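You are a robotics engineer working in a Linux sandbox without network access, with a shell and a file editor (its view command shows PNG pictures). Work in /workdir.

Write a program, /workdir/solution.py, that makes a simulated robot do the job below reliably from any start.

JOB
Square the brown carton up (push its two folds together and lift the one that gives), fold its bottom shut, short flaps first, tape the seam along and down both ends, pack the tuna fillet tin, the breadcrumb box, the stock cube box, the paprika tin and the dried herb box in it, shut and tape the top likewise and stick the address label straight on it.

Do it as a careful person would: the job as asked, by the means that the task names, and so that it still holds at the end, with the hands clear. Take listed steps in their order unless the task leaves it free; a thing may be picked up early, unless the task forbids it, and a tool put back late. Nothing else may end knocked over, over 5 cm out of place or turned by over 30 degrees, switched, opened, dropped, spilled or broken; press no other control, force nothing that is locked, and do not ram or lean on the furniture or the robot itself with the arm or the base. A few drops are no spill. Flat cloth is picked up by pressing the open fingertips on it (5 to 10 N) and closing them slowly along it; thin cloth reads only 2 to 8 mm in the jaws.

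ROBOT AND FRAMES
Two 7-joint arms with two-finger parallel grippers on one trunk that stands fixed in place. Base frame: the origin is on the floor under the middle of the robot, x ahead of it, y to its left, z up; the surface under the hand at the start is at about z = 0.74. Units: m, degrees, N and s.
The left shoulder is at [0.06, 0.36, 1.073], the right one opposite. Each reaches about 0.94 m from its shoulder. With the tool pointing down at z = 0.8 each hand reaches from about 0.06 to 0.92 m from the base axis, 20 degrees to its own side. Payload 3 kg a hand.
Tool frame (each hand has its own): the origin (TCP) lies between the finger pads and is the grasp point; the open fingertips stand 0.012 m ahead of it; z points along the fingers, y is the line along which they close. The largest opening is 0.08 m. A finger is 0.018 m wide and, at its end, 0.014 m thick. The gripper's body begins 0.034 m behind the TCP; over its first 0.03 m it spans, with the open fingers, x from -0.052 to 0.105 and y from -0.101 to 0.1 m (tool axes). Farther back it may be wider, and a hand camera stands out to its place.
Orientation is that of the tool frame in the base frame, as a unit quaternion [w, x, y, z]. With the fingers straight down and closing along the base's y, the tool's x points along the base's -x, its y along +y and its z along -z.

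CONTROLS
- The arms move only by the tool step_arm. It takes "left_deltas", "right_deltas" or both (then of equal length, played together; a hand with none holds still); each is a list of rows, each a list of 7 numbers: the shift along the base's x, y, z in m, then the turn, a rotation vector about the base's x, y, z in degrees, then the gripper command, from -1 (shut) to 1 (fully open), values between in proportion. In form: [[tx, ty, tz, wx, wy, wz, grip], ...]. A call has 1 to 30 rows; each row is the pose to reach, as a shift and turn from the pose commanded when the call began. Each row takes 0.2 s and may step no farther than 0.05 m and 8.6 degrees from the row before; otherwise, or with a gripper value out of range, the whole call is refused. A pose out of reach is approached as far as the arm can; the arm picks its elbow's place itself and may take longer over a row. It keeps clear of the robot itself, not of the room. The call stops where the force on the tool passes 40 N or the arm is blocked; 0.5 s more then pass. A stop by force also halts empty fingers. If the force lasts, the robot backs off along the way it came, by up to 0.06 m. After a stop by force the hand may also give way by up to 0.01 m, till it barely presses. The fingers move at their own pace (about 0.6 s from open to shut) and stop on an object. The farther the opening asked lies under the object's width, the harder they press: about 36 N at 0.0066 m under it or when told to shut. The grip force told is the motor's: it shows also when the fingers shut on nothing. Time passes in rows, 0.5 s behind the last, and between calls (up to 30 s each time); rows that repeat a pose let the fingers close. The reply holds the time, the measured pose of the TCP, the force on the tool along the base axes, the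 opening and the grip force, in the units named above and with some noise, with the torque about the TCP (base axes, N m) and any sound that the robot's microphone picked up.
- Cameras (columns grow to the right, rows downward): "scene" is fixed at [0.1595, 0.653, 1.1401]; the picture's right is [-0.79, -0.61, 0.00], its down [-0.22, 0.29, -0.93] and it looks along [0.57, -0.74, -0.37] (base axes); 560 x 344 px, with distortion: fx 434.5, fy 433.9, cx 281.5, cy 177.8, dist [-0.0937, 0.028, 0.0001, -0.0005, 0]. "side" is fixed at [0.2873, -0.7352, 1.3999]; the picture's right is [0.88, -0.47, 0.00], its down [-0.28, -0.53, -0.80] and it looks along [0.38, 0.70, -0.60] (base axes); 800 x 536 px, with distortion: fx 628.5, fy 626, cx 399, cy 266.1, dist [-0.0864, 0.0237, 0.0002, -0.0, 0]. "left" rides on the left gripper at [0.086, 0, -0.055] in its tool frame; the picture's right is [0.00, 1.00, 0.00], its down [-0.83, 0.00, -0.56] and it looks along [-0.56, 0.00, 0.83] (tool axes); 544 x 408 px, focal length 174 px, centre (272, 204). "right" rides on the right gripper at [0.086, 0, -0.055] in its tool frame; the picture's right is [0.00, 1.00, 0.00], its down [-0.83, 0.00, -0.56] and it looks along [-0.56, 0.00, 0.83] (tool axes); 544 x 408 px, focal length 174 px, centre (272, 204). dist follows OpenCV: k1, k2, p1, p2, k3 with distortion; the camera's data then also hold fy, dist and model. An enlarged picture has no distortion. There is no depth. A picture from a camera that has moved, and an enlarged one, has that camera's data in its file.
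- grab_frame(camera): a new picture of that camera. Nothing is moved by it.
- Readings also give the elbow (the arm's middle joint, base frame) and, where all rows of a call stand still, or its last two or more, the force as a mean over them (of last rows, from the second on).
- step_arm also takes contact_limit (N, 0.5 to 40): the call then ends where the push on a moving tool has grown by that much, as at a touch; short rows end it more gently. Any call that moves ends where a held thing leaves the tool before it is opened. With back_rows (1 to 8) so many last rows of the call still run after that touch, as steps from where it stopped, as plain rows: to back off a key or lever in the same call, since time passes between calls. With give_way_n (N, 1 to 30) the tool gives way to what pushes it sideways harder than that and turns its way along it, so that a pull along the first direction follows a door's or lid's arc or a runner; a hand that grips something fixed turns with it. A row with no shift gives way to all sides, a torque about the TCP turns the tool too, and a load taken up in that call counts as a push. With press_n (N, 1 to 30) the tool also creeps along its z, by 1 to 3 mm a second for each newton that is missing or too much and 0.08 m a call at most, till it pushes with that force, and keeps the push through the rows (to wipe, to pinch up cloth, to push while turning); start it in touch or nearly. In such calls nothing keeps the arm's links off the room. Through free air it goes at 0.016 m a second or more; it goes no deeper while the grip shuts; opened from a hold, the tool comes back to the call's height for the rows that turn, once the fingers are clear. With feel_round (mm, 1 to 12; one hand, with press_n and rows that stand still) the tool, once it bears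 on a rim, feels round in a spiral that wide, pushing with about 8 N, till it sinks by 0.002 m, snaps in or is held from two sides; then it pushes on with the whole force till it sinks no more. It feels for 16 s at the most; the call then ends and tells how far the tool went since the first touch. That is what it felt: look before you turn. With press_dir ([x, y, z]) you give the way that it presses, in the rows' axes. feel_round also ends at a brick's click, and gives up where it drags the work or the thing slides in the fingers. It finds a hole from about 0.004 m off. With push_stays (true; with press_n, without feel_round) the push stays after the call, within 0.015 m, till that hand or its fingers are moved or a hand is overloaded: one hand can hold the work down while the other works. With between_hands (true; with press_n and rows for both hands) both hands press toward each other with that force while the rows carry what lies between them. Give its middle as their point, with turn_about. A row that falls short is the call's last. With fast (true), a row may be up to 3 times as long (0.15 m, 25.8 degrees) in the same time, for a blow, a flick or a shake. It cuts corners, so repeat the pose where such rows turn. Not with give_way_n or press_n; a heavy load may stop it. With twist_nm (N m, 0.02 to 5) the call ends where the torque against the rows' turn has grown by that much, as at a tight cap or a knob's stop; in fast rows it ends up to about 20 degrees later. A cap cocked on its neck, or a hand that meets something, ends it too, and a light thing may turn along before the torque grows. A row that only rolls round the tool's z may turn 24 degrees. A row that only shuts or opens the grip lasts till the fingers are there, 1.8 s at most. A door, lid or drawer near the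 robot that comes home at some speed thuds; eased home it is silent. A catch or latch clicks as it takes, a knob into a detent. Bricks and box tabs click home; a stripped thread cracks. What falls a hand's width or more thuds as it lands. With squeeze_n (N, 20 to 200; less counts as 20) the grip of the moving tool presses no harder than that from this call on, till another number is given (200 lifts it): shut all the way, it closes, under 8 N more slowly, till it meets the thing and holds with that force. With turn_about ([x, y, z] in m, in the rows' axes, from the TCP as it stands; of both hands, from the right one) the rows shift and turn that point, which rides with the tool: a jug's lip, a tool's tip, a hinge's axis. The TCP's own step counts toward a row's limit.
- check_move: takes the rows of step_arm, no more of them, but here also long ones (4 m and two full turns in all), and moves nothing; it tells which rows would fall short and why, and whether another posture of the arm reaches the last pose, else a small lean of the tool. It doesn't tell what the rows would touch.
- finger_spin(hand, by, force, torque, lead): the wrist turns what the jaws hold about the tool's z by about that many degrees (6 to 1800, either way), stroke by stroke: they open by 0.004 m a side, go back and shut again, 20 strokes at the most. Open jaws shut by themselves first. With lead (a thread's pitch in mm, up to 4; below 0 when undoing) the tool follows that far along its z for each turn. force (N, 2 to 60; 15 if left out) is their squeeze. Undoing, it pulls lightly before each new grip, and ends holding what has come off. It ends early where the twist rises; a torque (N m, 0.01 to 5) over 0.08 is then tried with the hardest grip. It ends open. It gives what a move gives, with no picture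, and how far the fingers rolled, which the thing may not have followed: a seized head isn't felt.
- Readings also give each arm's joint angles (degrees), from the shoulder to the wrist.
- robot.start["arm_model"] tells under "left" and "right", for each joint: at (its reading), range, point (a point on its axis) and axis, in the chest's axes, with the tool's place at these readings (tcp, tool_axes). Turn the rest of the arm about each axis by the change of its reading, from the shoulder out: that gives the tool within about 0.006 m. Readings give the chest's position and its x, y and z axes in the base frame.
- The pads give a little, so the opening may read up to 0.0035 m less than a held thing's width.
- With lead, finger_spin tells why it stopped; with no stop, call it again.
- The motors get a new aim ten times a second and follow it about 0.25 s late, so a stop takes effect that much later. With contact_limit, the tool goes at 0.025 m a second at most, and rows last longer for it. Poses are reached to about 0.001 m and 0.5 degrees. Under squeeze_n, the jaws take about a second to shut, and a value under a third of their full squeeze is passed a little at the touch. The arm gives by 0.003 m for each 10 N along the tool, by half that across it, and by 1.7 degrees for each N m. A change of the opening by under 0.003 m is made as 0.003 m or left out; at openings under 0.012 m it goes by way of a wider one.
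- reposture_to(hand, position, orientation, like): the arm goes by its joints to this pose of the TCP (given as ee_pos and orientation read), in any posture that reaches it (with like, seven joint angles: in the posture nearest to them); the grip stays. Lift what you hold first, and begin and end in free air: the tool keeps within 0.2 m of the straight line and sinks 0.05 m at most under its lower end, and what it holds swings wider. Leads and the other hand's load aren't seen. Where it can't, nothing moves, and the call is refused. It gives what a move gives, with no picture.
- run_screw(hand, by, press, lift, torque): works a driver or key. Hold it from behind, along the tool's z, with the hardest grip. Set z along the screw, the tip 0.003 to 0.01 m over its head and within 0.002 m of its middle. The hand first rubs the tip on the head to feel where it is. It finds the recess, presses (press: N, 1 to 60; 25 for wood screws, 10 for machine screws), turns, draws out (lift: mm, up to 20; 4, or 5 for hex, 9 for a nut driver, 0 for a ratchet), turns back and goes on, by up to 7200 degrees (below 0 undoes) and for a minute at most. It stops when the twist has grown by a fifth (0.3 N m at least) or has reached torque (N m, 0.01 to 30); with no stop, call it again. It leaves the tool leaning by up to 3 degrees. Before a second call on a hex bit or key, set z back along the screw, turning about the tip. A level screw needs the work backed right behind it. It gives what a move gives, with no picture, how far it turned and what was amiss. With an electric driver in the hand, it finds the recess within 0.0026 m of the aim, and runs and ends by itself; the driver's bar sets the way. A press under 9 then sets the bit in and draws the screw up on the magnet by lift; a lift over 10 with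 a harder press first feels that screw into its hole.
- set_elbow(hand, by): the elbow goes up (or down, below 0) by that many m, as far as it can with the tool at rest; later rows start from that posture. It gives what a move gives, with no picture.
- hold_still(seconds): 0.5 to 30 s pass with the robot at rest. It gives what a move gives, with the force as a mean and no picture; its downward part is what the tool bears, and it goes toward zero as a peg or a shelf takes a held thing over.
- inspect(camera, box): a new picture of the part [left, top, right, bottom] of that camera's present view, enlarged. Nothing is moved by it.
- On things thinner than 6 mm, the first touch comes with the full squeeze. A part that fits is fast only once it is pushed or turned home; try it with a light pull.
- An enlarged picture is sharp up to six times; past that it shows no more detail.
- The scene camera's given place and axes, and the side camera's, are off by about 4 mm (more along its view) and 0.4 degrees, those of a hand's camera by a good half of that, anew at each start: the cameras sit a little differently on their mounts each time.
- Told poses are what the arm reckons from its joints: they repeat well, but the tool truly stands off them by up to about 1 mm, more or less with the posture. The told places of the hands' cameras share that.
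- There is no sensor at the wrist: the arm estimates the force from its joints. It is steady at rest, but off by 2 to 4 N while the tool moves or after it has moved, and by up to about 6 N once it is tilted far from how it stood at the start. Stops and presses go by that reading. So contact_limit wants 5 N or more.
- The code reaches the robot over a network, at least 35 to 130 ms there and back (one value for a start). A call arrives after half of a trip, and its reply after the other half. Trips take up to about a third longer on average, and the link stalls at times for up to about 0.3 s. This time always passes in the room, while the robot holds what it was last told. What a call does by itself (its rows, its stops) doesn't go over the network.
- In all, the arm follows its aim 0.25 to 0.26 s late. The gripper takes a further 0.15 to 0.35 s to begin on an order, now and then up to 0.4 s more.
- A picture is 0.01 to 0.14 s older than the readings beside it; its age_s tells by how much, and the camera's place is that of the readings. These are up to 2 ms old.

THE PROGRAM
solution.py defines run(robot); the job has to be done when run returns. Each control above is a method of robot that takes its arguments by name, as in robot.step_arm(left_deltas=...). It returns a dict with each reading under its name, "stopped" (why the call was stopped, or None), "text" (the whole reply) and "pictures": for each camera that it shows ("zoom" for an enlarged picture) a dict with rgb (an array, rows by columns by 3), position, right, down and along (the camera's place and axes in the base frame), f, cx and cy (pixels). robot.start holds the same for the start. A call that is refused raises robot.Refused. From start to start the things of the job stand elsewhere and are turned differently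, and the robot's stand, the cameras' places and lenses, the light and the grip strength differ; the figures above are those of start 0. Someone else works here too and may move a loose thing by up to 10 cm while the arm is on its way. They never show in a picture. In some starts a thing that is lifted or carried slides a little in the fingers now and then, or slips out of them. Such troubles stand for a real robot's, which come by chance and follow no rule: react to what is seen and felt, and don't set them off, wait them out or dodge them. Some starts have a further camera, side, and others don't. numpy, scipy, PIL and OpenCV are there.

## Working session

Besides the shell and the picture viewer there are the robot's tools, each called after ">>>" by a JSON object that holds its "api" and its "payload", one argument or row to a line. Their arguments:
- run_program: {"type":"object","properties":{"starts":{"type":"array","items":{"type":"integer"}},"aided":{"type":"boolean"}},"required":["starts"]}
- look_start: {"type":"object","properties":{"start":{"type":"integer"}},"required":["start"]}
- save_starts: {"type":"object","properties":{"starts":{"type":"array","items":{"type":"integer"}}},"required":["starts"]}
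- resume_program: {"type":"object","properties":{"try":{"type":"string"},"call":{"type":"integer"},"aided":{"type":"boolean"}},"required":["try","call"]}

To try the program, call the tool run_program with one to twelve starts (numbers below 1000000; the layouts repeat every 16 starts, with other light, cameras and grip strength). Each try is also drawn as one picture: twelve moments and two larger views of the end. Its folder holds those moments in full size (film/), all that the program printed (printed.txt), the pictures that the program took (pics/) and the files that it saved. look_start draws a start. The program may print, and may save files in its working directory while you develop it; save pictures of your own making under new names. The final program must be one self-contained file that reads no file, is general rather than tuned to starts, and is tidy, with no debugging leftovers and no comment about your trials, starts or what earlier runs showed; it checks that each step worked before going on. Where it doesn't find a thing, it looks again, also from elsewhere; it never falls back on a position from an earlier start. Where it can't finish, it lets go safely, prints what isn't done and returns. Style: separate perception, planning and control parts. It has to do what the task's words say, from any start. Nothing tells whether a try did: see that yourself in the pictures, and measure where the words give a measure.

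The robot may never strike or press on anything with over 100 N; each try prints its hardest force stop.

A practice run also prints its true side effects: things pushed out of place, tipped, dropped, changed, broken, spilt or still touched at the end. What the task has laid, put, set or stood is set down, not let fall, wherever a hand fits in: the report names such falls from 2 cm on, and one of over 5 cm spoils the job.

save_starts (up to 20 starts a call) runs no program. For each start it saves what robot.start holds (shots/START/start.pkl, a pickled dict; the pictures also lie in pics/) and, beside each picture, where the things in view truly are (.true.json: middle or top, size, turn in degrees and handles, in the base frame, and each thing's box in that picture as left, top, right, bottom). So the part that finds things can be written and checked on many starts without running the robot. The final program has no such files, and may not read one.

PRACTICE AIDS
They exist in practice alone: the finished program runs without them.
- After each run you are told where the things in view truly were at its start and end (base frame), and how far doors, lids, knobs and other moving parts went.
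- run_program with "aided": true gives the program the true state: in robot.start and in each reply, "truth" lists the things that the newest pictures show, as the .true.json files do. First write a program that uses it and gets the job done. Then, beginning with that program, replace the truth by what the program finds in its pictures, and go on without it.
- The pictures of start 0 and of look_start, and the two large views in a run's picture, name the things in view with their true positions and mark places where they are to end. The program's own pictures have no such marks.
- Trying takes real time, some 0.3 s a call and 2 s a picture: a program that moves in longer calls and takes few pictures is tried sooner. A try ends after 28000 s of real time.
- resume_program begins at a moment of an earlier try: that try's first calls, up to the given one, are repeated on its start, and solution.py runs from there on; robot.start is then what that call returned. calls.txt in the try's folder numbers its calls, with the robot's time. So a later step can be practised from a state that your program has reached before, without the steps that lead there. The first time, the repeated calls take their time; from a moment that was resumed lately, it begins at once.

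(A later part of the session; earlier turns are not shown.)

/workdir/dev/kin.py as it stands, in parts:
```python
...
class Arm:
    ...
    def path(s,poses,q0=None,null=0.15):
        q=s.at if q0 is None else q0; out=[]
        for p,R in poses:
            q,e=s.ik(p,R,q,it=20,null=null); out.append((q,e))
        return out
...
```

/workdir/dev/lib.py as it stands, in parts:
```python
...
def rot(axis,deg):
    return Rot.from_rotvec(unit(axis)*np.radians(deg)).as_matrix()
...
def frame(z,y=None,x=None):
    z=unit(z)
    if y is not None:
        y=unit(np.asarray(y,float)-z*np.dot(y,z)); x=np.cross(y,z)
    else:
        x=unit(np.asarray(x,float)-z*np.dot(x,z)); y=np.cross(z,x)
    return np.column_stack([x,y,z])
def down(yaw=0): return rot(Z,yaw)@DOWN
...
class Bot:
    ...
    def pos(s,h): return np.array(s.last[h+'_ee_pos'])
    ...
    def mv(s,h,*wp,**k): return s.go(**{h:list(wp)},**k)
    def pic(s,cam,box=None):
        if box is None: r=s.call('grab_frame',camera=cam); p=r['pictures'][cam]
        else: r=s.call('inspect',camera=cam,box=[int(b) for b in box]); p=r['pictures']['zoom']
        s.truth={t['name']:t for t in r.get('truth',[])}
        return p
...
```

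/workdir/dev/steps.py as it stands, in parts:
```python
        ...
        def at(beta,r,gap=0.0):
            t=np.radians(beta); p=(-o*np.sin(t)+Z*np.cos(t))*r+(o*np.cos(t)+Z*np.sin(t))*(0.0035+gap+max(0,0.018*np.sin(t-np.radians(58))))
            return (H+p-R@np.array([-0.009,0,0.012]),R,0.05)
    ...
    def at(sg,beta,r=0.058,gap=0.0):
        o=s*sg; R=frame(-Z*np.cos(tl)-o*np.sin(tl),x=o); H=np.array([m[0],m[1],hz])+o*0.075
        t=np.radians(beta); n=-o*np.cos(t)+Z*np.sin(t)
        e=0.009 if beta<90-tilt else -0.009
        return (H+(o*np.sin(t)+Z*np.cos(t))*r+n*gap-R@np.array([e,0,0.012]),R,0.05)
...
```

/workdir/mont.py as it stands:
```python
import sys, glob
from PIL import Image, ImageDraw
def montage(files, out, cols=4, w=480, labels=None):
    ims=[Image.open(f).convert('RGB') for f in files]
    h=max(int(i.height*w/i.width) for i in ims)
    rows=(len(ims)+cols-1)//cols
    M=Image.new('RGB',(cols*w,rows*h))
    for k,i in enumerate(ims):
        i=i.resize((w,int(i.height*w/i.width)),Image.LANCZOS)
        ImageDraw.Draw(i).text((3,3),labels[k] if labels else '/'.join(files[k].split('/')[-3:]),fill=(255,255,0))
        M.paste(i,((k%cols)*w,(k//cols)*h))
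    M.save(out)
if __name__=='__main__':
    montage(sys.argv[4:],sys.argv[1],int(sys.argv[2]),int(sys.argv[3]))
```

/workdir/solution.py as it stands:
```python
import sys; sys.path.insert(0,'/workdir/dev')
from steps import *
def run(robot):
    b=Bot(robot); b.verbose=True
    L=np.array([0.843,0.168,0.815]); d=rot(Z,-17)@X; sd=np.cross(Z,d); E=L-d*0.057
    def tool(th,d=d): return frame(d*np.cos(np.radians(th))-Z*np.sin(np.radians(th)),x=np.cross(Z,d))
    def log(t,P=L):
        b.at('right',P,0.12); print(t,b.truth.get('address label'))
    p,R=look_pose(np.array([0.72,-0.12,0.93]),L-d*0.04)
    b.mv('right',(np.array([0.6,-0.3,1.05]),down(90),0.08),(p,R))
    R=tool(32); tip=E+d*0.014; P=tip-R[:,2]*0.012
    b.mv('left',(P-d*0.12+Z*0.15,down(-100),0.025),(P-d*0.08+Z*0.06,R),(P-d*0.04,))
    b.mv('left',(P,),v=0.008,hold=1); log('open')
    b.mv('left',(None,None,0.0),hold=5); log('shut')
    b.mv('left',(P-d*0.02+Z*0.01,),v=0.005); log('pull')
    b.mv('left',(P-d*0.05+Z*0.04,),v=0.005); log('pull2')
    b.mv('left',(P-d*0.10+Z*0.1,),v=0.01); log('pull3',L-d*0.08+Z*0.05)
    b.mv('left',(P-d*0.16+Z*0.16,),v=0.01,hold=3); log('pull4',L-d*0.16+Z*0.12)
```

```bash
cd /workdir; cat dev/kin.py; cat runs/054_start0/solution.py; echo ------; cat runs/042_start0/solution.py; echo -----; cat runs/028_start0/solution.py; echo ----; cat runs/046_start0/solution.py; echo; echo ----; cat runs/047_start0/solution.py; echo ----; cat runs/048_start0/solution.py
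```

```text
import numpy as np, pickle
from lib import *
S0=pickle.load(open('/workdir/shots/0/start.pkl','rb'))
def rodr(a,t):
    K=np.array([[0,-a[2],a[1]],[a[2],0,-a[0]],[-a[1],a[0],0]]); return np.eye(3)+np.sin(t)*K+(1-np.cos(t))*K@K
class Arm:
    def __init__(s,h,start=S0):
        m=start['arm_model'][h]; s.h=h; s.at=np.array(m['at']); s.rng=np.array(m['range']); o=np.array(start['chest position']); C=np.array(start['chest axes']).T
        s.pt=[o+C@np.array(p) for p in m['point']]; s.ax=[unit(C@np.array(a)) for a in m['axis']]
        s.p0=o+C@np.array(m['tcp']); s.R0=C@np.array(m['tool_axes']).T
    def fk(s,q,full=False):
        R=np.eye(3); t=np.zeros(3); P=[];A=[]
        for i in range(7):
            P.append(R@s.pt[i]+t); A.append(R@s.ax[i])
            Q=rodr(s.ax[i],np.radians(q[i]-s.at[i])); t=R@(s.pt[i]-Q@s.pt[i])+t; R=R@Q
        p=R@s.p0+t; Rt=R@s.R0
        return (p,Rt,np.array(P),np.array(A)) if full else (p,Rt)
    def margin(s,q): return np.min(np.minimum(q-s.rng[:,0],s.rng[:,1]-q))
    def ik(s,p,R,q0,it=60,null=0.0):
        q=np.array(q0,float); mid=s.rng.mean(1); half=(s.rng[:,1]-s.rng[:,0])/2
        for k in range(it):
            pp,RR,P,A=s.fk(q,True)
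            e=np.r_[p-pp,0.3*Rot.from_matrix(R@RR.T).as_rotvec()]
            if np.linalg.norm(e)<2e-4 and (null==0 or k>it-10): break
            J=np.vstack([np.cross(A,pp-P).T,0.3*A.T]); n=np.linalg.norm(e)
            if n>0.1: e=e*0.1/n
            Ji=J.T@np.linalg.inv(J@J.T+1e-4*np.eye(6)); dq=Ji@e
            if null and k<it-12:
                g=-((q-mid)/half)**7; dq=dq+(np.eye(7)-Ji@J)@g*null
            q=np.clip(q+np.degrees(dq),s.rng[:,0],s.rng[:,1])
        pp,RR=s.fk(q); return q,np.linalg.norm(p-pp)+0.3*np.linalg.norm(Rot.from_matrix(R@RR.T).as_rotvec())
    def all(s,p,R,n=20,seed=0):
        rg=np.random.default_rng(seed); out=[]
        for i in range(n):
            q0=s.at if i==0 else s.rng[:,0]+(s.rng[:,1]-s.rng[:,0])*(0.1+0.8*rg.random(7))
            q,e=s.ik(p,R,q0,null=0.3)
            if e<1e-3 and not any(np.abs(q-o).max()<15 for o in out): out.append(q)
        return sorted(out,key=lambda q:-s.margin(q))
    def path(s,poses,q0=None,null=0.15):
        q=s.at if q0 is None else q0; out=[]
        for p,R in poses:
            q,e=s.ik(p,R,q,it=20,null=null); out.append((q,e))
        return out
def interp(wps,v=0.03,w=8):
    out=[wps[0]]
    for (p0,R0),(p1,R1) in zip(wps,wps[1:]):
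        d=Rot.from_matrix(R1@R0.T).as_rotvec(); n=max(1,int(np.ceil(max(np.linalg.norm(p1-p0)/v,np.degrees(np.linalg.norm(d))/w))))
        out+=[(p0+(p1-p0)*i/n,Rot.from_rotvec(d*i/n).as_matrix()@R0) for i in range(1,n+1)]
    return out
ARM={h:Arm(h) for h in('left','right')}
import sys; sys.path.insert(0,'/workdir/dev')
from steps import *
def run(robot):
    b=Bot(robot); b.verbose=False
    a=rot(Z,-1)@X; s=np.cross(Z,a); c=np.array([0.666,-0.191,0.8368]); g=lambda p,phi=-95:gunpose(p-a*0.004+Z*0.002,phi,a)
    n=c-a*0.1133; F=-140
    def log(t):
        hd=[l[7:] for l in b.last['text'].split('\n') if 'hear' in l.lower()]; F_,T_=b.F('right'),b.T('right')
        print(t,F_[[0,2]],T_[1],b.last['right_opening'],b.F('left'),hd,b.last['stopped'] or ''); return hd
    getgun(b); log('free')
    R=frame(-Z-s,x=s); P=c+s*0.055+a*0.02-R@np.array([0.009,0,0.012])
    b.mv('left',(P+Z*0.05+s*0.06,R,0.06),(P+Z*0.004,)); b.mv('left',(None,),press_n=14,press_dir=[0,0,-1],push_stays=True,hold=8); print(b.pos('left')-P)
    b.mv('right',g(n+a*0.05+Z*0.08-s*0.15,F),g(n+a*0.05+Z*0.03,F)); log('over')
    for x,z in ((50,12),(50,6),(25,6),(5,6),(5,15),(-18,15),(-28,2),(-28,-20)):
        b.mv('right',g(n+a*x/1000+Z*z/1000,F),v=0.005); log((x,z))
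    for x in range(-19,0,2):
        b.mv('right',g(n+a*x/1000-Z*0.02,F),v=0.005)
        if log(x): break
    x-=-1
    for z in (-14,-30,-45):
        b.mv('right',g(n+a*x/1000+Z*z/1000,F),v=0.005); log((x,z))
    for phi in (-136,-132,-128,-124,-120):
        b.mv('right',g(n+a*x/1000-Z*0.045,phi),w=3)
        if 'snap' in str(log(phi)): break
    b.mv('right',g(n-a*0.05-Z*0.045,-128),v=0.01); log('away')
    b.mv('right',g(n-a*0.05+Z*0.07-s*0.2,-128)); log('off')
    b.mv('left',(b.pos('left')+Z*0.05+s*0.05,),(b.pos('left')+Z*0.15+s*0.2,))
    putgun(b)
    b.at('side',np.array([0.56,-0.19,0.8]),0.1)
------
import sys; sys.path.insert(0,'/workdir/dev')
from steps import *
def run(robot):
    b=Bot(robot); b.verbose=False
    c=np.array([0.664,-0.187,0.912]); a=rot(Z,1)@X; s=np.cross(Z,a)
    log=lambda t: tapes(b,t,'side',(0.66,-0.3,0.85),0.4)
    p=b.pos('right')
    b.mv('right',(p-a*0.04,),v=0.01)
    b.mv('right',(p-a*0.04+Z*0.1-s*0.2,))
    b.mv('left',(b.pos('left')+Z*0.05+s*0.05,),(b.pos('left')+Z*0.15+s*0.2,))
    g=np.array([0.70,-0.551,0.766])
    b.mv('right',(g+Z*0.25,down(0)),(g+Z*0.02,)); log('over')
    b.mv('right',(g+Z*0.001,),v=0.004,hold=1); log('down')
    b.mv('right',(None,None,0.05),hold=3); b.mv('right',(g+Z*0.25,)); log('gun back')
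    T=hinges(b,'side',tag='pre'); print(T.get('brown carton'))
    m=c-Z*0.0455
    log=lambda t: hinges(b,'side',(0.66,-0.2,0.85),0.4,t)
    P=m-a*0.03+Z*0.003; Q=np.array([0.67,-0.19,0.742+0.1118+0.03])
    quarter(b,P,Q,a,-50,0.742+0.2,log,a2=X)
    m=Q-Z*0.03-X*0.003
    P=m-X*0.024+Z*0.04; Q=np.array([0.66+0.04,-0.19,0.742+0.049+0.024])
    quarter(b,P,Q,X,-80,0.742+0.19,log)
    T=hinges(b,'side',tag='end'); 
    for t in T.values():
        if 'carton' in t['name']: print(t)
-----
import sys; sys.path.insert(0,'/workdir/dev')
from steps import *
def run(robot):
    b=Bot(robot); b.verbose=False; log=lambda t: hinges(b,tag=t)
    b.go((np.array([0.65,0.05,1.08]),down(-80)),(b.pos('right')+Z*0.03-Y*0.05,down(80)))
    m,a,s=upright(b)
    splay(b,m,a,m[2]+0.0455,(80,))
    b.mv('left',(np.array([0.6,0.2,1.1]),))
    for e in (-1,1):
        m,a,s=upright(b); n=np.cross(Z,s); n=-e*n*np.sign(n@a)
        short_flap(b,'right',m+a*e*0.11+Z*0.042,n,a,-Y,125,log)
    m,a,s=upright(b)
    close_long(b,m,a,m[2]+0.0455,-42,log)
    upright(b)
----
import sys; sys.path.insert(0,'/workdir/dev')
from steps import *
def things(b,tag):
    b.pic('right'); T=b.truth
    print(tag,{k[:6]:(t['centre'],t['yaw'],t.get('tilt')) for k,t in T.items() if k.endswith(('tin','box','carton'))},[l for l in b.last['text'].split('\n') if 'hear' in l.lower()])
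def run(robot):
    b=Bot(robot); b.verbose=False
    m=np.array([0.6635,-0.19,0.789]); a=rot(Z,-1)@X; s=np.cross(Z,a)
    home={'left':np.array([0.45,0.45,1.05]),'right':np.array([0.55,-0.45,1.05])}
    b.mv('left',(home['left'],down(0)))
    for h,p,yaw,hgt,w,x,z,py,off in (('right',(0.571,0.208),-45,0.027,0.055,0.053,0,0,0),('left',(0.733,0.211),-87,0.032,0.052,-0.052,0,-180,0),('right',(0.557,0.097),-2,0.024,0.068,0.058,0.7765,0,0.008),('right',(0.637,0.083),-3,0.03,0.066,-0.015,0.7815,0,0),('right',(0.75,0.07),1,0.026,0.06,0.028,0.7765,0,0)):
        R=down(yaw); P=np.array([*p,0.74+hgt])+R[:,0]*off
        b.mv(h,(P+Z*0.2,R,min(0.08,w+0.02)),(P+Z*0.03,)); b.mv(h,(P,),v=0.01,hold=1); b.show('at',(h,))
        b.mv(h,(None,None,0.0),hold=4)
        b.mv(h,(P+Z*0.2,))
        Q=m+a*x; Q[2]=max(0.7915+0.012,z+hgt+0.001); R=down(-1+py+(0.5 if py else 0))
        if py: b.mv(h,(None,down(-130)))
        b.mv(h,(Q+Z*0.16,R),(Q+Z*0.02,)); b.mv(h,(Q,),v=0.005,hold=1); b.show('put',(h,))
        b.mv(h,(None,None,min(0.08,w+0.006)),hold=4)
        b.mv(h,(Q+Z*0.16,))
        if h=='left': b.mv(h,(home[h],down(-90)))
        else:
            things(b,'in')
            if w==0.055: b.mv(h,(home[h],))

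----
import sys; sys.path.insert(0,'/workdir/dev')
from steps import *
def run(robot):
    b=Bot(robot); b.verbose=False
    log=lambda t: hinges(b,'side',(0.66,-0.2,0.85),0.25,t)
    m=np.array([0.664,-0.19,0.789]); a=rot(Z,-1)@X; s=np.cross(Z,a)
    b.mv('right',(b.pos('right')+Z*0.03-Y*0.05,down(80),0.0))
    for e,top,st in ((-1,120,16),(1,110,0)):
        short_flap(b,'right',m+a*e*0.1115+Z*0.042,-e*rot(Z,2.5)@a,a,-Y,top,log,start=st)
    close_hold(b,m,a,0.835,-87,-0.09,0.05,log)
    getgun(b); log('gun')
----
import sys; sys.path.insert(0,'/workdir/dev')
from steps import *
def run(robot):
    b=Bot(robot); b.verbose=False
    def log(t):
        hd=[l for l in b.last['text'].split('\n') if 'hear' in l.lower()]; hinges(b,'side',(0.66,-0.2,0.85),0.25,str(t)+str(hd))
    m=np.array([0.664,-0.19,0.789]); a=rot(Z,-1)@X; s=np.cross(Z,a)
    close_slide(b,m,a,0.835,-87,log)
    m,a,s=upright(b)
    getgun(b)
    stroke(b,np.array([m[0],m[1],0.8368+0.0015]),a,log)
    putgun(b); log('end')
    b.at('scene',np.array([0.66,-0.19,0.83]),0.18)
```

```bash
cd /workdir; cat runs/055_start0/printed.txt | tail -30; ls runs/055_start0 runs/055_start0/pics | head -60; ls shots/0 shots/0/pics; python3 -c "
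import json
d=json.load(open('shots/0/pics/'+sorted([f for f in __import__('os').listdir('shots/0/pics') if 'side' in f and 'true' in f])[0]))
for t in d['things']: print(t)
"
```

```text
[1] t=583.0  |r p[ 0.7487 -0.022   0.9351] F[-1.9  2.9 -0.1] T[-0.28  0.02 -0.26] o0.0799 g0.0
[2] t=587.0  |l p[0.7537 0.1951 0.8208] F[-0.7 -3.4 -2.9] T[ 0.12 -0.69  0.44] o0.0248 g0.0
[3] t=588.8  |l p[0.7916 0.1836 0.8216] F[-1.7 -2.9 -4.4] T[-0.06 -0.97  0.35] o0.0248 g0.1
open {'name': 'address label', 'centre': [0.843, 0.168, 0.815], 'size': [0.076, 0.114, 0.0], 'yaw': -107.0, 'tilt': 0, 'foot_top_z': [0.814, 0.816]}
[5] t=591.2  |l p[0.7929 0.183  0.8302] F[ 0.9 -4.4 12.1] T[-0.36 -1.43  0.11] o0.0018 g35.6 ERR 9mm 1.4deg
shut {'name': 'address label', 'centre': [0.844, 0.167, 0.823], 'size': [0.076, 0.114, 0.0], 'yaw': -107.0, 'tilt': 0, 'foot_top_z': [0.815, 0.83]}
[7] t=592.9  |l p[0.7722 0.1897 0.8316] F[-0.1 -2.3 -3.9] T[ 0.09 -0.86  0.25] o0.0004 g36.1
pull {'name': 'address label', 'centre': [0.821, 0.175, 0.829], 'size': [0.076, 0.114, 0.0], 'yaw': -107.0, 'tilt': 31, 'foot_top_z': [0.81, 0.848]}
[9] t=595.3  |l p[0.7439 0.1986 0.8616] F[ 0.2 -2.  -4.2] T[-0.09 -0.8   0.3 ] o0.0004 g35.8
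pull2 {'name': 'address label', 'centre': [0.795, 0.183, 0.838], 'size': [0.076, 0.114, 0.0], 'yaw': -107.0, 'tilt': 24, 'foot_top_z': [0.815, 0.861]}
[11] t=597.6  |l p[0.6966 0.213  0.921 ] F[ 0.7 -1.4 -4.3] T[ 0.04 -0.76  0.2 ] o0.0004 g36.1
pull3 {'name': 'address label', 'centre': [0.738, 0.2, 0.883], 'size': [0.076, 0.114, 0.0], 'yaw': -107.0, 'tilt': 45, 'foot_top_z': [0.845, 0.92]}
[13] t=600.6  |l p[0.6389 0.2299 0.9813] F[-0.1 -2.3 -3.2] T[ 0.02 -0.78  0.26] o0.0004 g35.7
pull4 {'name': 'address label', 'centre': [0.681, 0.217, 0.943], 'size': [0.076, 0.114, 0.0], 'yaw': -107.0, 'tilt': 45, 'foot_top_z': [0.905, 0.98]}
runs/055_start0:
calls.txt
film
film.png
pics
printed.txt
solution.py

runs/055_start0/pics:
381_zoom.json
381_zoom.png
383_zoom.json
383_zoom.png
385_zoom.json
385_zoom.png
387_zoom.json
387_zoom.png
389_zoom.json
389_zoom.png
391_zoom.json
391_zoom.png
shots/0:
pics
start.pkl

shots/0/pics:
000_left.json
000_left.png
000_left.true.json
000_right.json
000_right.png
000_right.true.json
000_scene.json
000_scene.png
000_scene.true.json
000_side.json
000_side.png
000_side.true.json
{'name': 'brown carton', 'centre': [0.739, -0.123, 0.744], 'size': [0.22, 0.091, 0.004], 'yaw': -105.0, 'tilt': 0, 'foot_top_z': [0.742, 0.745]}
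{'name': 'tuna fillet tin', 'centre': [0.571, 0.208, 0.753], 'size': [0.1, 0.055, 0.027], 'yaw': 135.0, 'tilt': 0, 'foot_top_z': [0.74, 0.767], 'box': [264, 214, 315, 247]}
{'name': 'brown carton inside', 'top': [0.701, -0.113, 0.82], 'size': [0.208, 0.138], 'yaw': -105.0}
{'name': 'breadcrumb box', 'centre': [0.733, 0.211, 0.756], 'size': [0.088, 0.052, 0.032], 'yaw': 93.0, 'tilt': 0, 'foot_top_z': [0.74, 0.772], 'box': [385, 198, 393, 220]}
{'name': 'stock cube box', 'centre': [0.557, 0.097, 0.752], 'size': [0.068, 0.034, 0.024], 'yaw': -92.0, 'tilt': 0, 'foot_top_z': [0.74, 0.764], 'box': [292, 246, 325, 282]}
{'name': 'paprika tin', 'centre': [0.637, 0.083, 0.755], 'size': [0.066, 0.042, 0.03], 'yaw': -93.0, 'tilt': 0, 'foot_top_z': [0.74, 0.77]}
{'name': 'dried herb box', 'centre': [0.75, 0.07, 0.753], 'size': [0.06, 0.036, 0.026], 'yaw': -89.0, 'tilt': 0, 'foot_top_z': [0.74, 0.766], 'box': [397, 224, 431, 257]}
{'name': 'address label', 'centre': [0.843, 0.168, 0.815], 'size': [0.076, 0.114, 0.0], 'yaw': -107.0, 'tilt': 0, 'foot_top_z': [0.814, 0.816], 'box': [398, 163, 465, 188]}
{'name': 'brown carton back bottom flap', 'centre': [0.621, -0.247, 0.753], 'handles': [[0.583, -0.274, 0.753]], 'moves': 'turns', 'axis': [-0.25, -0.97, 0.0], 'pivot': [0.657, -0.257, 0.753], 'now': 0.0, 'shut_open': [90.0, 0.0], 'box': [400, 325, 499, 450]}
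{'name': 'brown carton right bottom flap', 'centre': [0.616, -0.282, 0.746], 'handles': [[0.593, -0.252, 0.746]], 'moves': 'turns', 'axis': [0.25, 0.97, -0.03], 'pivot': [0.652, -0.292, 0.746], 'now': -0.0, 'shut_open': [90.0, 0.0], 'box': [443, 438, 499, 452]}
{'name': 'brown carton front bottom flap', 'centre': [0.658, -0.102, 0.744], 'handles': [[0.638, -0.06, 0.744]], 'moves': 'turns', 'axis': [0.25, 0.97, 0.0], 'pivot': [0.695, -0.112, 0.744], 'now': 0.0, 'shut_open': [90.0, 0.0], 'box': [378, 278, 446, 370]}
{'name': 'slim hot pepper tuna can', 'centre': [0.605, 0.363, 0.768], 'size': [0.053, 0.053, 0.056], 'yaw': -65.0, 'tilt': 0, 'foot_top_z': [0.74, 0.796], 'box': [266, 163, 290, 200]}
{'name': 'brown carton left bottom flap', 'centre': [0.671, -0.069, 0.75], 'handles': [[0.636, -0.085, 0.751]], 'moves': 'turns', 'axis': [-0.25, -0.97, 0.03], 'pivot': [0.708, -0.079, 0.75], 'now': 0.0, 'shut_open': [90.0, 0.0], 'box': [380, 269, 449, 332]}
{'name': 'brown carton back wall', 'centre': [0.702, -0.268, 0.753], 'moves': 'turns', 'axis': [-0.97, 0.25, 0.0], 'pivot': [0.674, -0.375, 0.751], 'now': 178.0, 'shut_open': [90.0, 0.0], 'box': [446, 314, 567, 440]}
{'name': 'brown carton right wall', 'centre': [0.693, -0.302, 0.746], 'moves': 'turns', 'axis': [-0.97, 0.25, 0.0], 'pivot': [0.712, -0.23, 0.745], 'now': 2.0, 'shut_open': [90.0, 0.0], 'box': [501, 426, 563, 442]}
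{'name': 'slim sweet corn tuna can', 'centre': [0.605, 0.445, 0.768], 'size': [0.053, 0.053, 0.056], 'yaw': -125.0, 'tilt': 0, 'foot_top_z': [0.74, 0.796], 'box': [255, 168, 268, 183]}
```

```bash
cd /workdir; cat > solution.py <<'EOF'
import sys; sys.path.insert(0,'/workdir/dev')
from steps import *
def run(robot):
    b=Bot(robot); b.verbose=True
    c=np.array([0.665,-0.189,0.8368]); a=rot(Z,-0.5)@X; s=np.cross(Z,a); L=c+s*0.033
    def tool(th,d=a): return frame(d*np.cos(np.radians(th))-Z*np.sin(np.radians(th)),x=np.cross(Z,d))
    def log(t,P=L):
        b.at('side',P+Z*0.02,0.14); print(t,b.truth.get('address label'))
    b.mv('right',(np.array([0.65,-0.25,1.05]),down(90)),(np.array([0.6,-0.5,1.05]),down(45)))
    R=tool(45)
    b.mv('left',(L-a*0.03+Z*0.14,R)); log('over',L+Z*0.06)
    for x,z in ((-0.012,0.10),(-0.012,0.09),(-0.016,0.08),(-0.03,0.065),(-0.042,0.045),(-0.05,0.025)):
        b.mv('left',(L+a*x+Z*z,),v=0.005); log((x,z))
    b.mv('left',(None,None,0.012),hold=4); log('open')
    p=b.cmd['left'][0]
    b.mv('left',(p-a*0.012,),v=0.003); log('back')
    b.mv('left',(p-a*0.03,),v=0.003); log('back')
    b.mv('left',(p-a*0.06+Z*0.05,),v=0.01); log('away')
EOF
```

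```text
(no output)
```

>>> {"api": "resume_program", "payload": {
  "try": "055_start0",
  "call": 326,
  "aided": true
}}

```text
start 0: the program ran to its end; ended at 625 s after 23 calls; force stops 0; side effects: none; picture: runs/056_start0/film.png
truly, at the start (base frame, m): brown carton middle [0.739, -0.123, 0.744], turned -105.0 degrees; tuna fillet tin middle [0.571, 0.208, 0.753], turned 135.0 degrees; brown carton inside top [0.701, -0.113, 0.82], turned -105.0 degrees; breadcrumb box middle [0.733, 0.211, 0.756], turned 93.0 degrees; stock cube box middle [0.557, 0.097, 0.752], turned -92.0 degrees; paprika tin middle [0.637, 0.083, 0.755], turned -93.0 degrees; dried herb box middle [0.75, 0.07, 0.753], turned -89.0 degrees; address label middle [0.843, 0.168, 0.815], turned -107.0 degrees; brown carton back bottom flap middle [0.621, -0.247, 0.753], turned to 0.0 degrees (shut 90.0, open 0.0); brown carton right bottom flap middle [0.616, -0.282, 0.746], turned to -0.0 degrees (shut 90.0, open 0.0); brown carton front bottom flap middle [0.658, -0.102, 0.744], turned to 0.0 degrees (shut 90.0, open 0.0); slim hot pepper tuna can middle [0.605, 0.363, 0.768], turned -65.0 degrees; brown carton left bottom flap middle [0.671, -0.069, 0.75], turned to 0.0 degrees (shut 90.0, open 0.0); brown carton back wall middle [0.702, -0.268, 0.753], turned to 178.0 degrees (shut 90.0, open 0.0); brown carton right wall middle [0.693, -0.302, 0.746], turned to 2.0 degrees (shut 90.0, open 0.0); slim sweet corn tuna can middle [0.605, 0.445, 0.768], turned -125.0 degrees
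truly, at the end (base frame, m): brown carton middle [0.659, -0.112, 0.789], turned 0.0 degrees; dried herb box middle [0.75, 0.07, 0.753], turned -89.0 degrees; address label middle [0.667, -0.155, 0.837], turned -90.0 degrees; brown carton left top flap middle [0.588, -0.187, 0.831], turned to 89.9 degrees (shut 90.0, open 0.0); brown carton left wall middle [0.55, -0.188, 0.789], turned to 87.5 degrees (shut 90.0, open 0.0); brown carton front top flap middle [0.659, -0.15, 0.835], turned to 90.2 degrees (shut 90.0, open 0.0); brown carton back top flap middle [0.665, -0.227, 0.835], turned to 90.1 degrees (shut 90.0, open 0.0); brown carton back wall middle [0.664, -0.265, 0.789], turned to 92.5 degrees (shut 90.0, open 0.0); brown carton right top flap middle [0.736, -0.191, 0.831], turned to 89.9 degrees (shut 90.0, open 0.0); brown carton right wall middle [0.774, -0.189, 0.789], turned to 87.5 degrees (shut 90.0, open 0.0); red tape gun middle [0.742, -0.534, 0.769], turned 0.0 degrees; red plug middle [0.576, -0.675, 0.746], turned -90.0 degrees; red lead middle [0.678, -0.745, 0.743]; video lamp middle [0.815, -0.735, 0.842], turned -90.0 degrees; red plug middle [0.576, -0.815, 0.746], turned -90.0 degrees
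truly, parts that move: brown carton back bottom flap turns from 90 (shut) to 0 (open) degrees: 0 at the start, 0 to 0 on the way, 0 at the end; brown carton right bottom flap turns from 90 (shut) to 0 (open) degrees: -0 at the start, -0 to -0 on the way, -0 at the end; brown carton front bottom flap turns from 90 (shut) to 0 (open) degrees: 0 at the start, 0 to 0 on the way, 0 at the end; brown carton left bottom flap turns from 90 (shut) to 0 (open) degrees: 0 at the start, 0 to 0 on the way, 0 at the end; brown carton back wall turns from 90 (shut) to 0 (open) degrees: 178 at the start, 92.5 to 178 on the way, 92.5 at the end; brown carton right wall turns from 90 (shut) to 0 (open) degrees: 2 at the start, 2 to 87.5 on the way, 87.5 at the end; brown carton front top flap turns from 90 (shut) to 0 (open) degrees: 90.3 at the start, 90.2 to 90.3 on the way, 90.2 at the end; brown carton back top flap turns from 90 (shut) to 0 (open) degrees: 90.2 at the start, 90.1 to 90.2 on the way, 90.1 at the end
5   0.937 ] F[ 0.1 -1.8 -3.3] T[ 0.07 -0.63  0.13] o0.0004 g35.7
(-0.012, 0.1) {'name': 'address label', 'centre': [0.689, -0.156, 0.891], 'size': [0.076, 0.114, 0.0], 'yaw': -91.0, 'tilt': 55, 'foot_top_z': [0.845, 0.936]}
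[6] t=610.9  |l p[ 0.6534 -0.1551  0.9276] F[ 0.1 -1.2 -1.3] T[ 0.11 -0.39  0.16] o0.0004 g36.1
(-0.012, 0.09) {'name': 'address label', 'centre': [0.69, -0.156, 0.882], 'size': [0.076, 0.114, 0.0], 'yaw': -91.0, 'tilt': 54, 'foot_top_z': [0.837, 0.926]}
[8] t=612.1  |l p[ 0.6486 -0.1558  0.9169] F[ 0.  -1.8 -3. ] T[ 0.09 -0.61  0.15] o0.0004 g36.2
(-0.016, 0.08) {'name': 'address label', 'centre': [0.692, -0.156, 0.876], 'size': [0.076, 0.114, 0.0], 'yaw': -91.0, 'tilt': 45, 'foot_top_z': [0.837, 0.916]}
[10] t=613.8  |l p[ 0.6348 -0.1553  0.9019] F[ 1.4 -2.2 -1.7] T[ 0.16 -0.31  0.22] o0.0004 g35.8
(-0.03, 0.065) {'name': 'address label', 'centre': [0.683, -0.156, 0.869], 'size': [0.076, 0.114, 0.0], 'yaw': -91.0, 'tilt': 34, 'foot_top_z': [0.837, 0.901]}
[12] t=615.5  |l p[ 0.6232 -0.1553  0.8821] F[ 1.2 -2.  -2.6] T[ 0.1  -0.38  0.29] o0.0004 g35.5
(-0.042, 0.045) {'name': 'address label', 'centre': [0.675, -0.156, 0.859], 'size': [0.076, 0.114, 0.0], 'yaw': -91.0, 'tilt': 21, 'foot_top_z': [0.837, 0.881]}
[14] t=617.1  |l p[ 0.6163 -0.1552  0.8646] F[ 1.3 -1.7  2.5] T[ 0.21 -0.8   0.24] o0.0004 g36.3
(-0.05, 0.025) {'name': 'address label', 'centre': [0.67, -0.156, 0.85], 'size': [0.076, 0.114, 0.0], 'yaw': -91.0, 'tilt': 1, 'foot_top_z': [0.837, 0.863]}
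[16] t=619.4  |l p[ 0.6164 -0.1553  0.8648] F[-0.8 -1.5 -3. ] T[ 0.15 -0.69  0.15] o0.0122 g0.0 ERR 3mm 0.8deg
open {'name': 'address label', 'centre': [0.669, -0.156, 0.848], 'size': [0.076, 0.114, 0.0], 'yaw': -90.0, 'tilt': 10, 'foot_top_z': [0.837, 0.859]}
[18] t=620.8  |l p[ 0.6031 -0.1547  0.862 ] F[ 1.2 -2.4 -3.6] T[ 0.21 -0.59  0.23] o0.0122 g0.2
back {'name': 'address label', 'centre': [0.667, -0.155, 0.837], 'size': [0.076, 0.114, 0.0], 'yaw': -90.0, 'tilt': 1, 'foot_top_z': [0.837, 0.838]}
[20] t=622.7  |l p[ 0.5854 -0.1548  0.8626] F[ 0.6 -2.2 -3.4] T[ 0.16 -0.44  0.19] o0.0122 g0.1
back {'name': 'address label', 'centre': [0.667, -0.155, 0.837], 'size': [0.076, 0.114, 0.0], 'yaw': -90.0, 'tilt': 1, 'foot_top_z': [0.837, 0.838]}
[22] t=624.7  |l p[ 0.5552 -0.1542  0.9123] F[-0.1 -2.1 -3. ] T[ 0.07 -0.5   0.17] o0.0122 g0.1
away {'name': 'address label', 'centre': [0.667, -0.155, 0.837], 'size': [0.076, 0.114, 0.0], 'yaw': -90.0, 'tilt': 1, 'foot_top_z': [0.837, 0.838]}
```

```bash
cd /workdir; ls runs/056_start0/pics/*.png | tail -12; python3 mont.py v/a.png 3 1500 $(ls runs/056_start0/pics/*.png | tail -9); cat runs/056_start0/calls.txt | tail -3
```

```text
runs/056_start0/pics/395_zoom.png
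runs/056_start0/pics/397_zoom.png
runs/056_start0/pics/399_zoom.png
runs/056_start0/pics/401_zoom.png
runs/056_start0/pics/403_zoom.png
runs/056_start0/pics/405_zoom.png
runs/056_start0/pics/407_zoom.png
runs/056_start0/pics/409_zoom.png
runs/056_start0/pics/411_zoom.png
runs/056_start0/pics/413_zoom.png
runs/056_start0/pics/415_zoom.png
347 622.7 s inspect
348 624.7 s step_arm
349 624.8 s inspect
```

View /workdir/v/a.png

```text
read_image /workdir/v/a.png failed: ret.returncode=1, ret.stderr=b'convert: the picture is 4500x3024 pixels; each side may be at most 4096\n'
```

View /workdir/runs/056_start0/film.png

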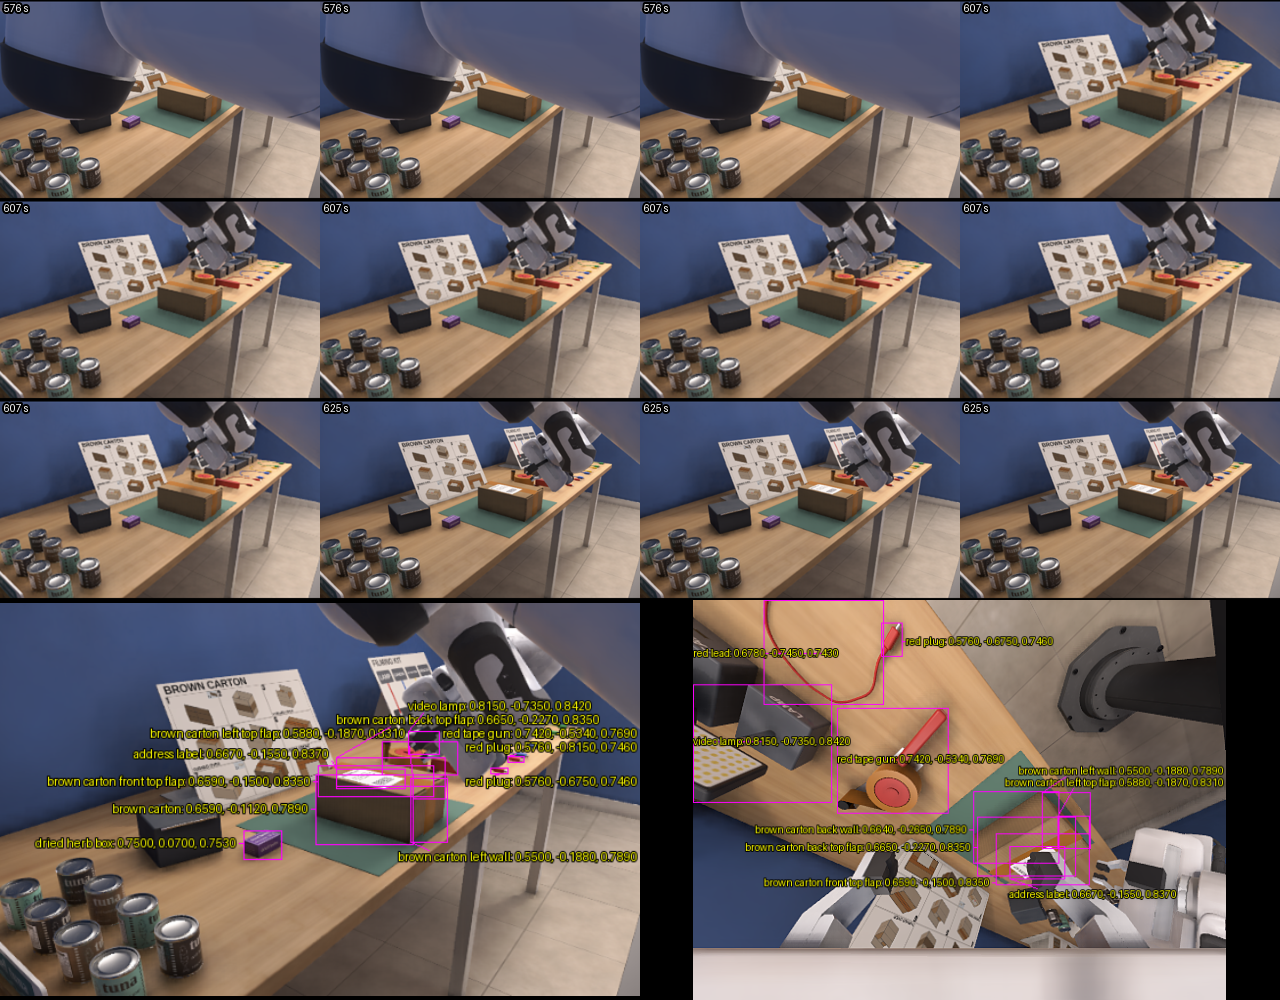

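```bash
cd /workdir; python3 mont.py v/a.png 3 500 $(ls runs/056_start0/pics/*.png | tail -9); cat > solution.py <<'EOF'
import sys; sys.path.insert(0,'/workdir/dev')
from steps import *
def run(robot):
    b=Bot(robot); b.verbose=True
    c=np.array([0.665,-0.189,0.8368]); a=rot(Z,-0.5)@X; s=np.cross(Z,a); L=c+s*0.033
    def log(t,P=L):
        b.at('side',P+Z*0.02,0.14); print(t,b.truth.get('address label'))
    b.mv('left',(np.array([0.5,0.1,1.05]),down(-60)))
    R=down(90); R=down(0)
    b.mv('right',(L+Z*0.15,down(0),0.03)); b.pic('right')
    b.at('right',np.array([0.94,-0.17,0.85]),0.17)
    b.mv('right',(L+Z*0.016+a*0.045,)); 
    b.mv('right',(None,),press_n=6,hold=5)
    b.mv('right',(b.pos('right')-a*0.09,),press_n=6,v=0.006); log('wiped')
    b.mv('right',(L+Z*0.1,)); b.at('right',L,0.13)
EOF
```

```text
(no output)
```

View /workdir/v/a.png

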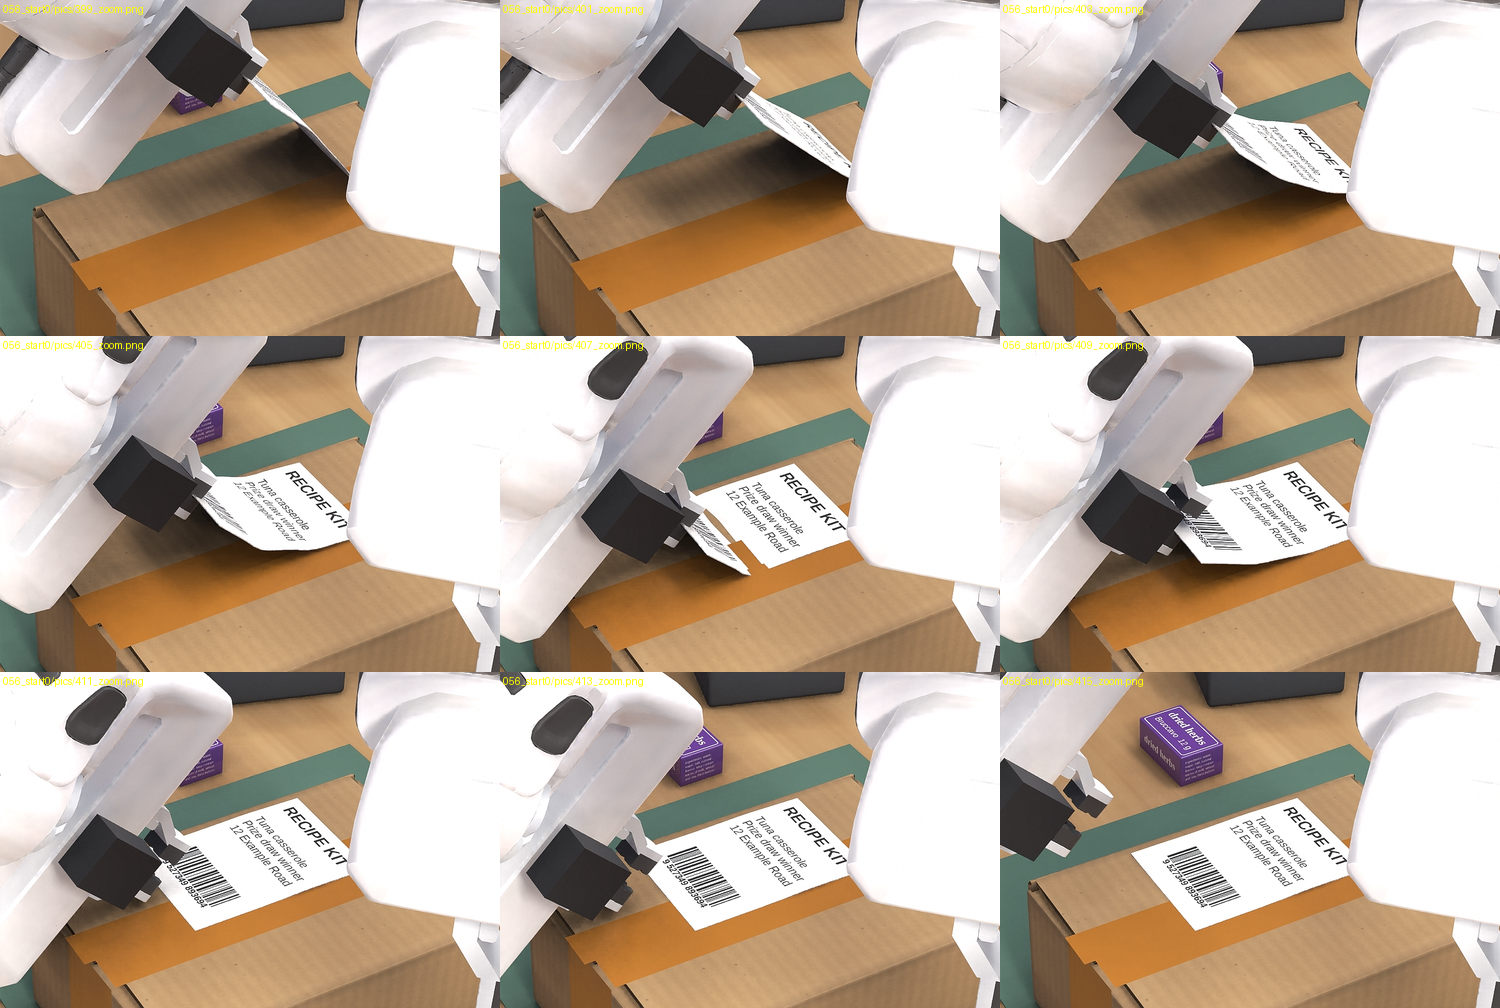

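>>> {"api": "resume_program", "payload": {
  "try": "056_start0",
  "call": 349,
  "aided": true
}}

```text
start 0: the program ran to its end; ended at 639 s after 10 calls; force stops 0; side effects: none; picture: runs/057_start0/film.png
truly, at the start (base frame, m): brown carton middle [0.739, -0.123, 0.744], turned -105.0 degrees; tuna fillet tin middle [0.571, 0.208, 0.753], turned 135.0 degrees; brown carton inside top [0.701, -0.113, 0.82], turned -105.0 degrees; breadcrumb box middle [0.733, 0.211, 0.756], turned 93.0 degrees; stock cube box middle [0.557, 0.097, 0.752], turned -92.0 degrees; paprika tin middle [0.637, 0.083, 0.755], turned -93.0 degrees; dried herb box middle [0.75, 0.07, 0.753], turned -89.0 degrees; address label middle [0.843, 0.168, 0.815], turned -107.0 degrees; brown carton back bottom flap middle [0.621, -0.247, 0.753], turned to 0.0 degrees (shut 90.0, open 0.0); brown carton right bottom flap middle [0.616, -0.282, 0.746], turned to -0.0 degrees (shut 90.0, open 0.0); brown carton front bottom flap middle [0.658, -0.102, 0.744], turned to 0.0 degrees (shut 90.0, open 0.0); slim hot pepper tuna can middle [0.605, 0.363, 0.768], turned -65.0 degrees; brown carton left bottom flap middle [0.671, -0.069, 0.75], turned to 0.0 degrees (shut 90.0, open 0.0); brown carton back wall middle [0.702, -0.268, 0.753], turned to 178.0 degrees (shut 90.0, open 0.0); brown carton right wall middle [0.693, -0.302, 0.746], turned to 2.0 degrees (shut 90.0, open 0.0); slim sweet corn tuna can middle [0.605, 0.445, 0.768], turned -125.0 degrees
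truly, at the end (base frame, m): brown carton middle [0.573, -0.112, 0.789], turned 1.0 degrees; dried herb box middle [0.75, 0.07, 0.753], turned -89.0 degrees; address label middle [0.578, -0.156, 0.837], turned -89.0 degrees; brown carton right top flap middle [0.652, -0.188, 0.831], turned to 89.9 degrees (shut 90.0, open 0.0); brown carton front top flap middle [0.574, -0.15, 0.835], turned to 90.2 degrees (shut 90.0, open 0.0); brown carton back top flap middle [0.582, -0.227, 0.835], turned to 90.1 degrees (shut 90.0, open 0.0); brown carton right wall middle [0.69, -0.186, 0.789], turned to 87.5 degrees (shut 90.0, open 0.0); brown carton left top flap middle [0.505, -0.188, 0.831], turned to 89.9 degrees (shut 90.0, open 0.0); brown carton back wall middle [0.583, -0.265, 0.789], turned to 92.5 degrees (shut 90.0, open 0.0); brown carton front bottom flap middle [0.574, -0.15, 0.744], turned to 90.0 degrees (shut 90.0, open 0.0); brown carton left wall middle [0.466, -0.191, 0.789], turned to 87.5 degrees (shut 90.0, open 0.0); carton leaflet middle [1.031, -0.187, 0.873], turned -96.0 degrees; slim hot pepper tuna can middle [0.605, 0.363, 0.768], turned -65.0 degrees; label feeder middle [0.868, 0.16, 0.777], turned -107.0 degrees; red tape gun middle [0.742, -0.534, 0.769], turned 0.0 degrees; slim sweet corn tuna can middle [0.688, 0.363, 0.768], turned -65.0 degrees
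truly, parts that move: brown carton back bottom flap turns from 90 (shut) to 0 (open) degrees: 0 at the start, 0 to 0 on the way, 0 at the end; brown carton right bottom flap turns from 90 (shut) to 0 (open) degrees: -0 at the start, -0 to -0 on the way, -0 at the end; brown carton front bottom flap turns from 90 (shut) to 0 (open) degrees: 0 at the start, 0 to 90 on the way, 90 at the end; brown carton left bottom flap turns from 90 (shut) to 0 (open) degrees: 0 at the start, 0 to 0 on the way, 0 at the end; brown carton back wall turns from 90 (shut) to 0 (open) degrees: 178 at the start, 92.5 to 178 on the way, 92.5 at the end; brown carton right wall turns from 90 (shut) to 0 (open) degrees: 2 at the start, 2 to 87.5 on the way, 87.5 at the end; brown carton front top flap turns from 90 (shut) to 0 (open) degrees: 90.3 at the start, 90.2 to 90.3 on the way, 90.2 at the end; brown carton right top flap turns from 90 (shut) to 0 (open) degrees: 90 at the start, 89.9 to 90 on the way, 89.9 at the end
[1] t=626.8  |l p[0.4991 0.0992 1.0503] F[ 0.6  1.4 -0.2] T[-0.2  -0.05  0.06] o0.0122 g0.0
[2] t=630.0  |r p[ 0.6646 -0.1565  0.9872] F[ 0.   0.8 -0.4] T[-0.01 -0.02  0.  ] o0.0302 g0.0
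[5] t=631.6  |r p[ 0.7095 -0.1569  0.853 ] F[-0.3 -1.2 -0.7] T[ 0.15  0.12 -0.09] o0.0302 g0.0
[6] t=633.4  |r p[ 0.7097 -0.1571  0.8498] F[-2.1 -1.6  4.2] T[ 0.06  0.07 -0.11] o0.0302 g0.0 ERR 3mm 0.2deg
[7] t=637.0  |r p[ 0.6223 -0.1563  0.8498] F[5.  1.8 6.3] T[-0.14  0.25 -0.02] o0.0302 g0.1
wiped {'name': 'address label', 'centre': [0.578, -0.156, 0.837], 'size': [0.076, 0.114, 0.0], 'yaw': -89.0, 'tilt': 0, 'foot_top_z': [0.837, 0.837]}
[9] t=639.0  |r p[ 0.6628 -0.1561  0.9322] F[-1.  -0.3  0.3] T[ 0.12  0.06 -0.07] o0.0302 g0.1 ERR 5mm 0.3deg
```

```bash
cd /workdir; cat > dev/layouts.py <<'EOF'
import json,glob,numpy as np
def things(s):
    T={}
    for f in sorted(glob.glob(f'/workdir/shots/{s}/pics/*.true.json')):
        for t in json.load(open(f))['things']:
            k=t['name']
            if k in T and np.linalg.norm(np.array(T[k].get('centre',[0,0,0]))-t.get('centre',[0,0,0]))>0.01: k+=str(t['centre'])
            T[k]=t
    return T
if __name__=='__main__':
    import cv2
    ims=[]
    for s in range(16):
        T=things(s); im=np.full((330,500,3),255,np.uint8); P=lambda p:(int(200-p[1]*360),int(310-(p[0]-0.4)*360*1.0))
        cv2.line(im,P((0.5,0.6)),P((0.5,-1)),(0,0,0))
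        for k,t in T.items():
            if 'size' not in t or 'centre' not in t: continue
            c=np.array(t['centre'][:2]); y=np.radians(t.get('yaw',0)); u=np.array([np.cos(y),np.sin(y)]); v=np.array([-u[1],u[0]]); sz=t['size']
            if k=='brown carton': c=c+u*0.075; sz=[0.37,0.241]
            q=np.array([P(c+u*sz[0]/2*i+v*sz[1]/2*j) for i,j in((1,1),(1,-1),(-1,-1),(-1,1))])
            cv2.polylines(im,[q],True,(0,0,255) if 'carton' in k else (120,60,0)); 
            if 'can' not in k: cv2.putText(im,k[:4],P(c),0,0.35,(0,0,0))
        cv2.putText(im,str(s),(5,20),0,0.7,(0,0,0)); cv2.line(im,P((0.4,0)),P((0.45,0)),(0,0,0)); ims.append(im)
        g=lambda n:(T[n]['centre'],T[n].get('yaw')) if n in T else None
        print(s,g('red tape gun'),g('carton leaflet'),g('brown carton'),g('brown carton back wall'),g('label feeder'))
    cv2.imwrite('/workdir/v/a.png',np.vstack([np.hstack(ims[i:i+4]) for i in range(0,16,4)]))
EOF
python3 dev/layouts.py
```

```text
0 None None ([0.739, -0.123, 0.744], -105.0) ([0.702, -0.268, 0.753], None) None
1 None None ([0.673, -0.21, 0.744], -84.0) ([0.688, -0.36, 0.753], None) None
2 None None ([0.71, -0.24, 0.744], -57.0) None ([0.81, 0.034, 0.777], -101.0)
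3 None None ([0.683, -0.232, 0.744], -100.0) None None
4 None None ([0.693, -0.178, 0.744], -62.0) ([0.764, -0.31, 0.753], None) None
5 None None ([0.621, -0.209, 0.744], -83.0) ([0.64, -0.357, 0.753], None) None
6 None None ([0.659, -0.235, 0.744], -106.0) ([0.619, -0.379, 0.753], None) None
7 None None ([0.701, -0.222, 0.744], -92.0) ([0.695, -0.371, 0.753], None) None
8 None None ([0.636, -0.11, 0.744], -80.0) ([0.661, -0.258, 0.753], None) None
9 None None ([0.653, -0.238, 0.744], -65.0) None None
10 None None ([0.698, -0.211, 0.744], -55.0) ([0.785, -0.333, 0.753], None) None
11 None None ([0.675, -0.288, 0.744], -69.0) ([0.728, -0.428, 0.753], None) None
12 None None ([0.678, -0.299, 0.744], -106.0) ([0.636, -0.443, 0.753], None) None
13 None None ([0.752, -0.209, 0.744], -93.0) None None
14 None None ([0.692, -0.336, 0.744], -90.0) ([0.692, -0.486, 0.753], None) None
15 None None ([0.701, -0.223, 0.744], -95.0) ([0.688, -0.373, 0.753], None) None
```

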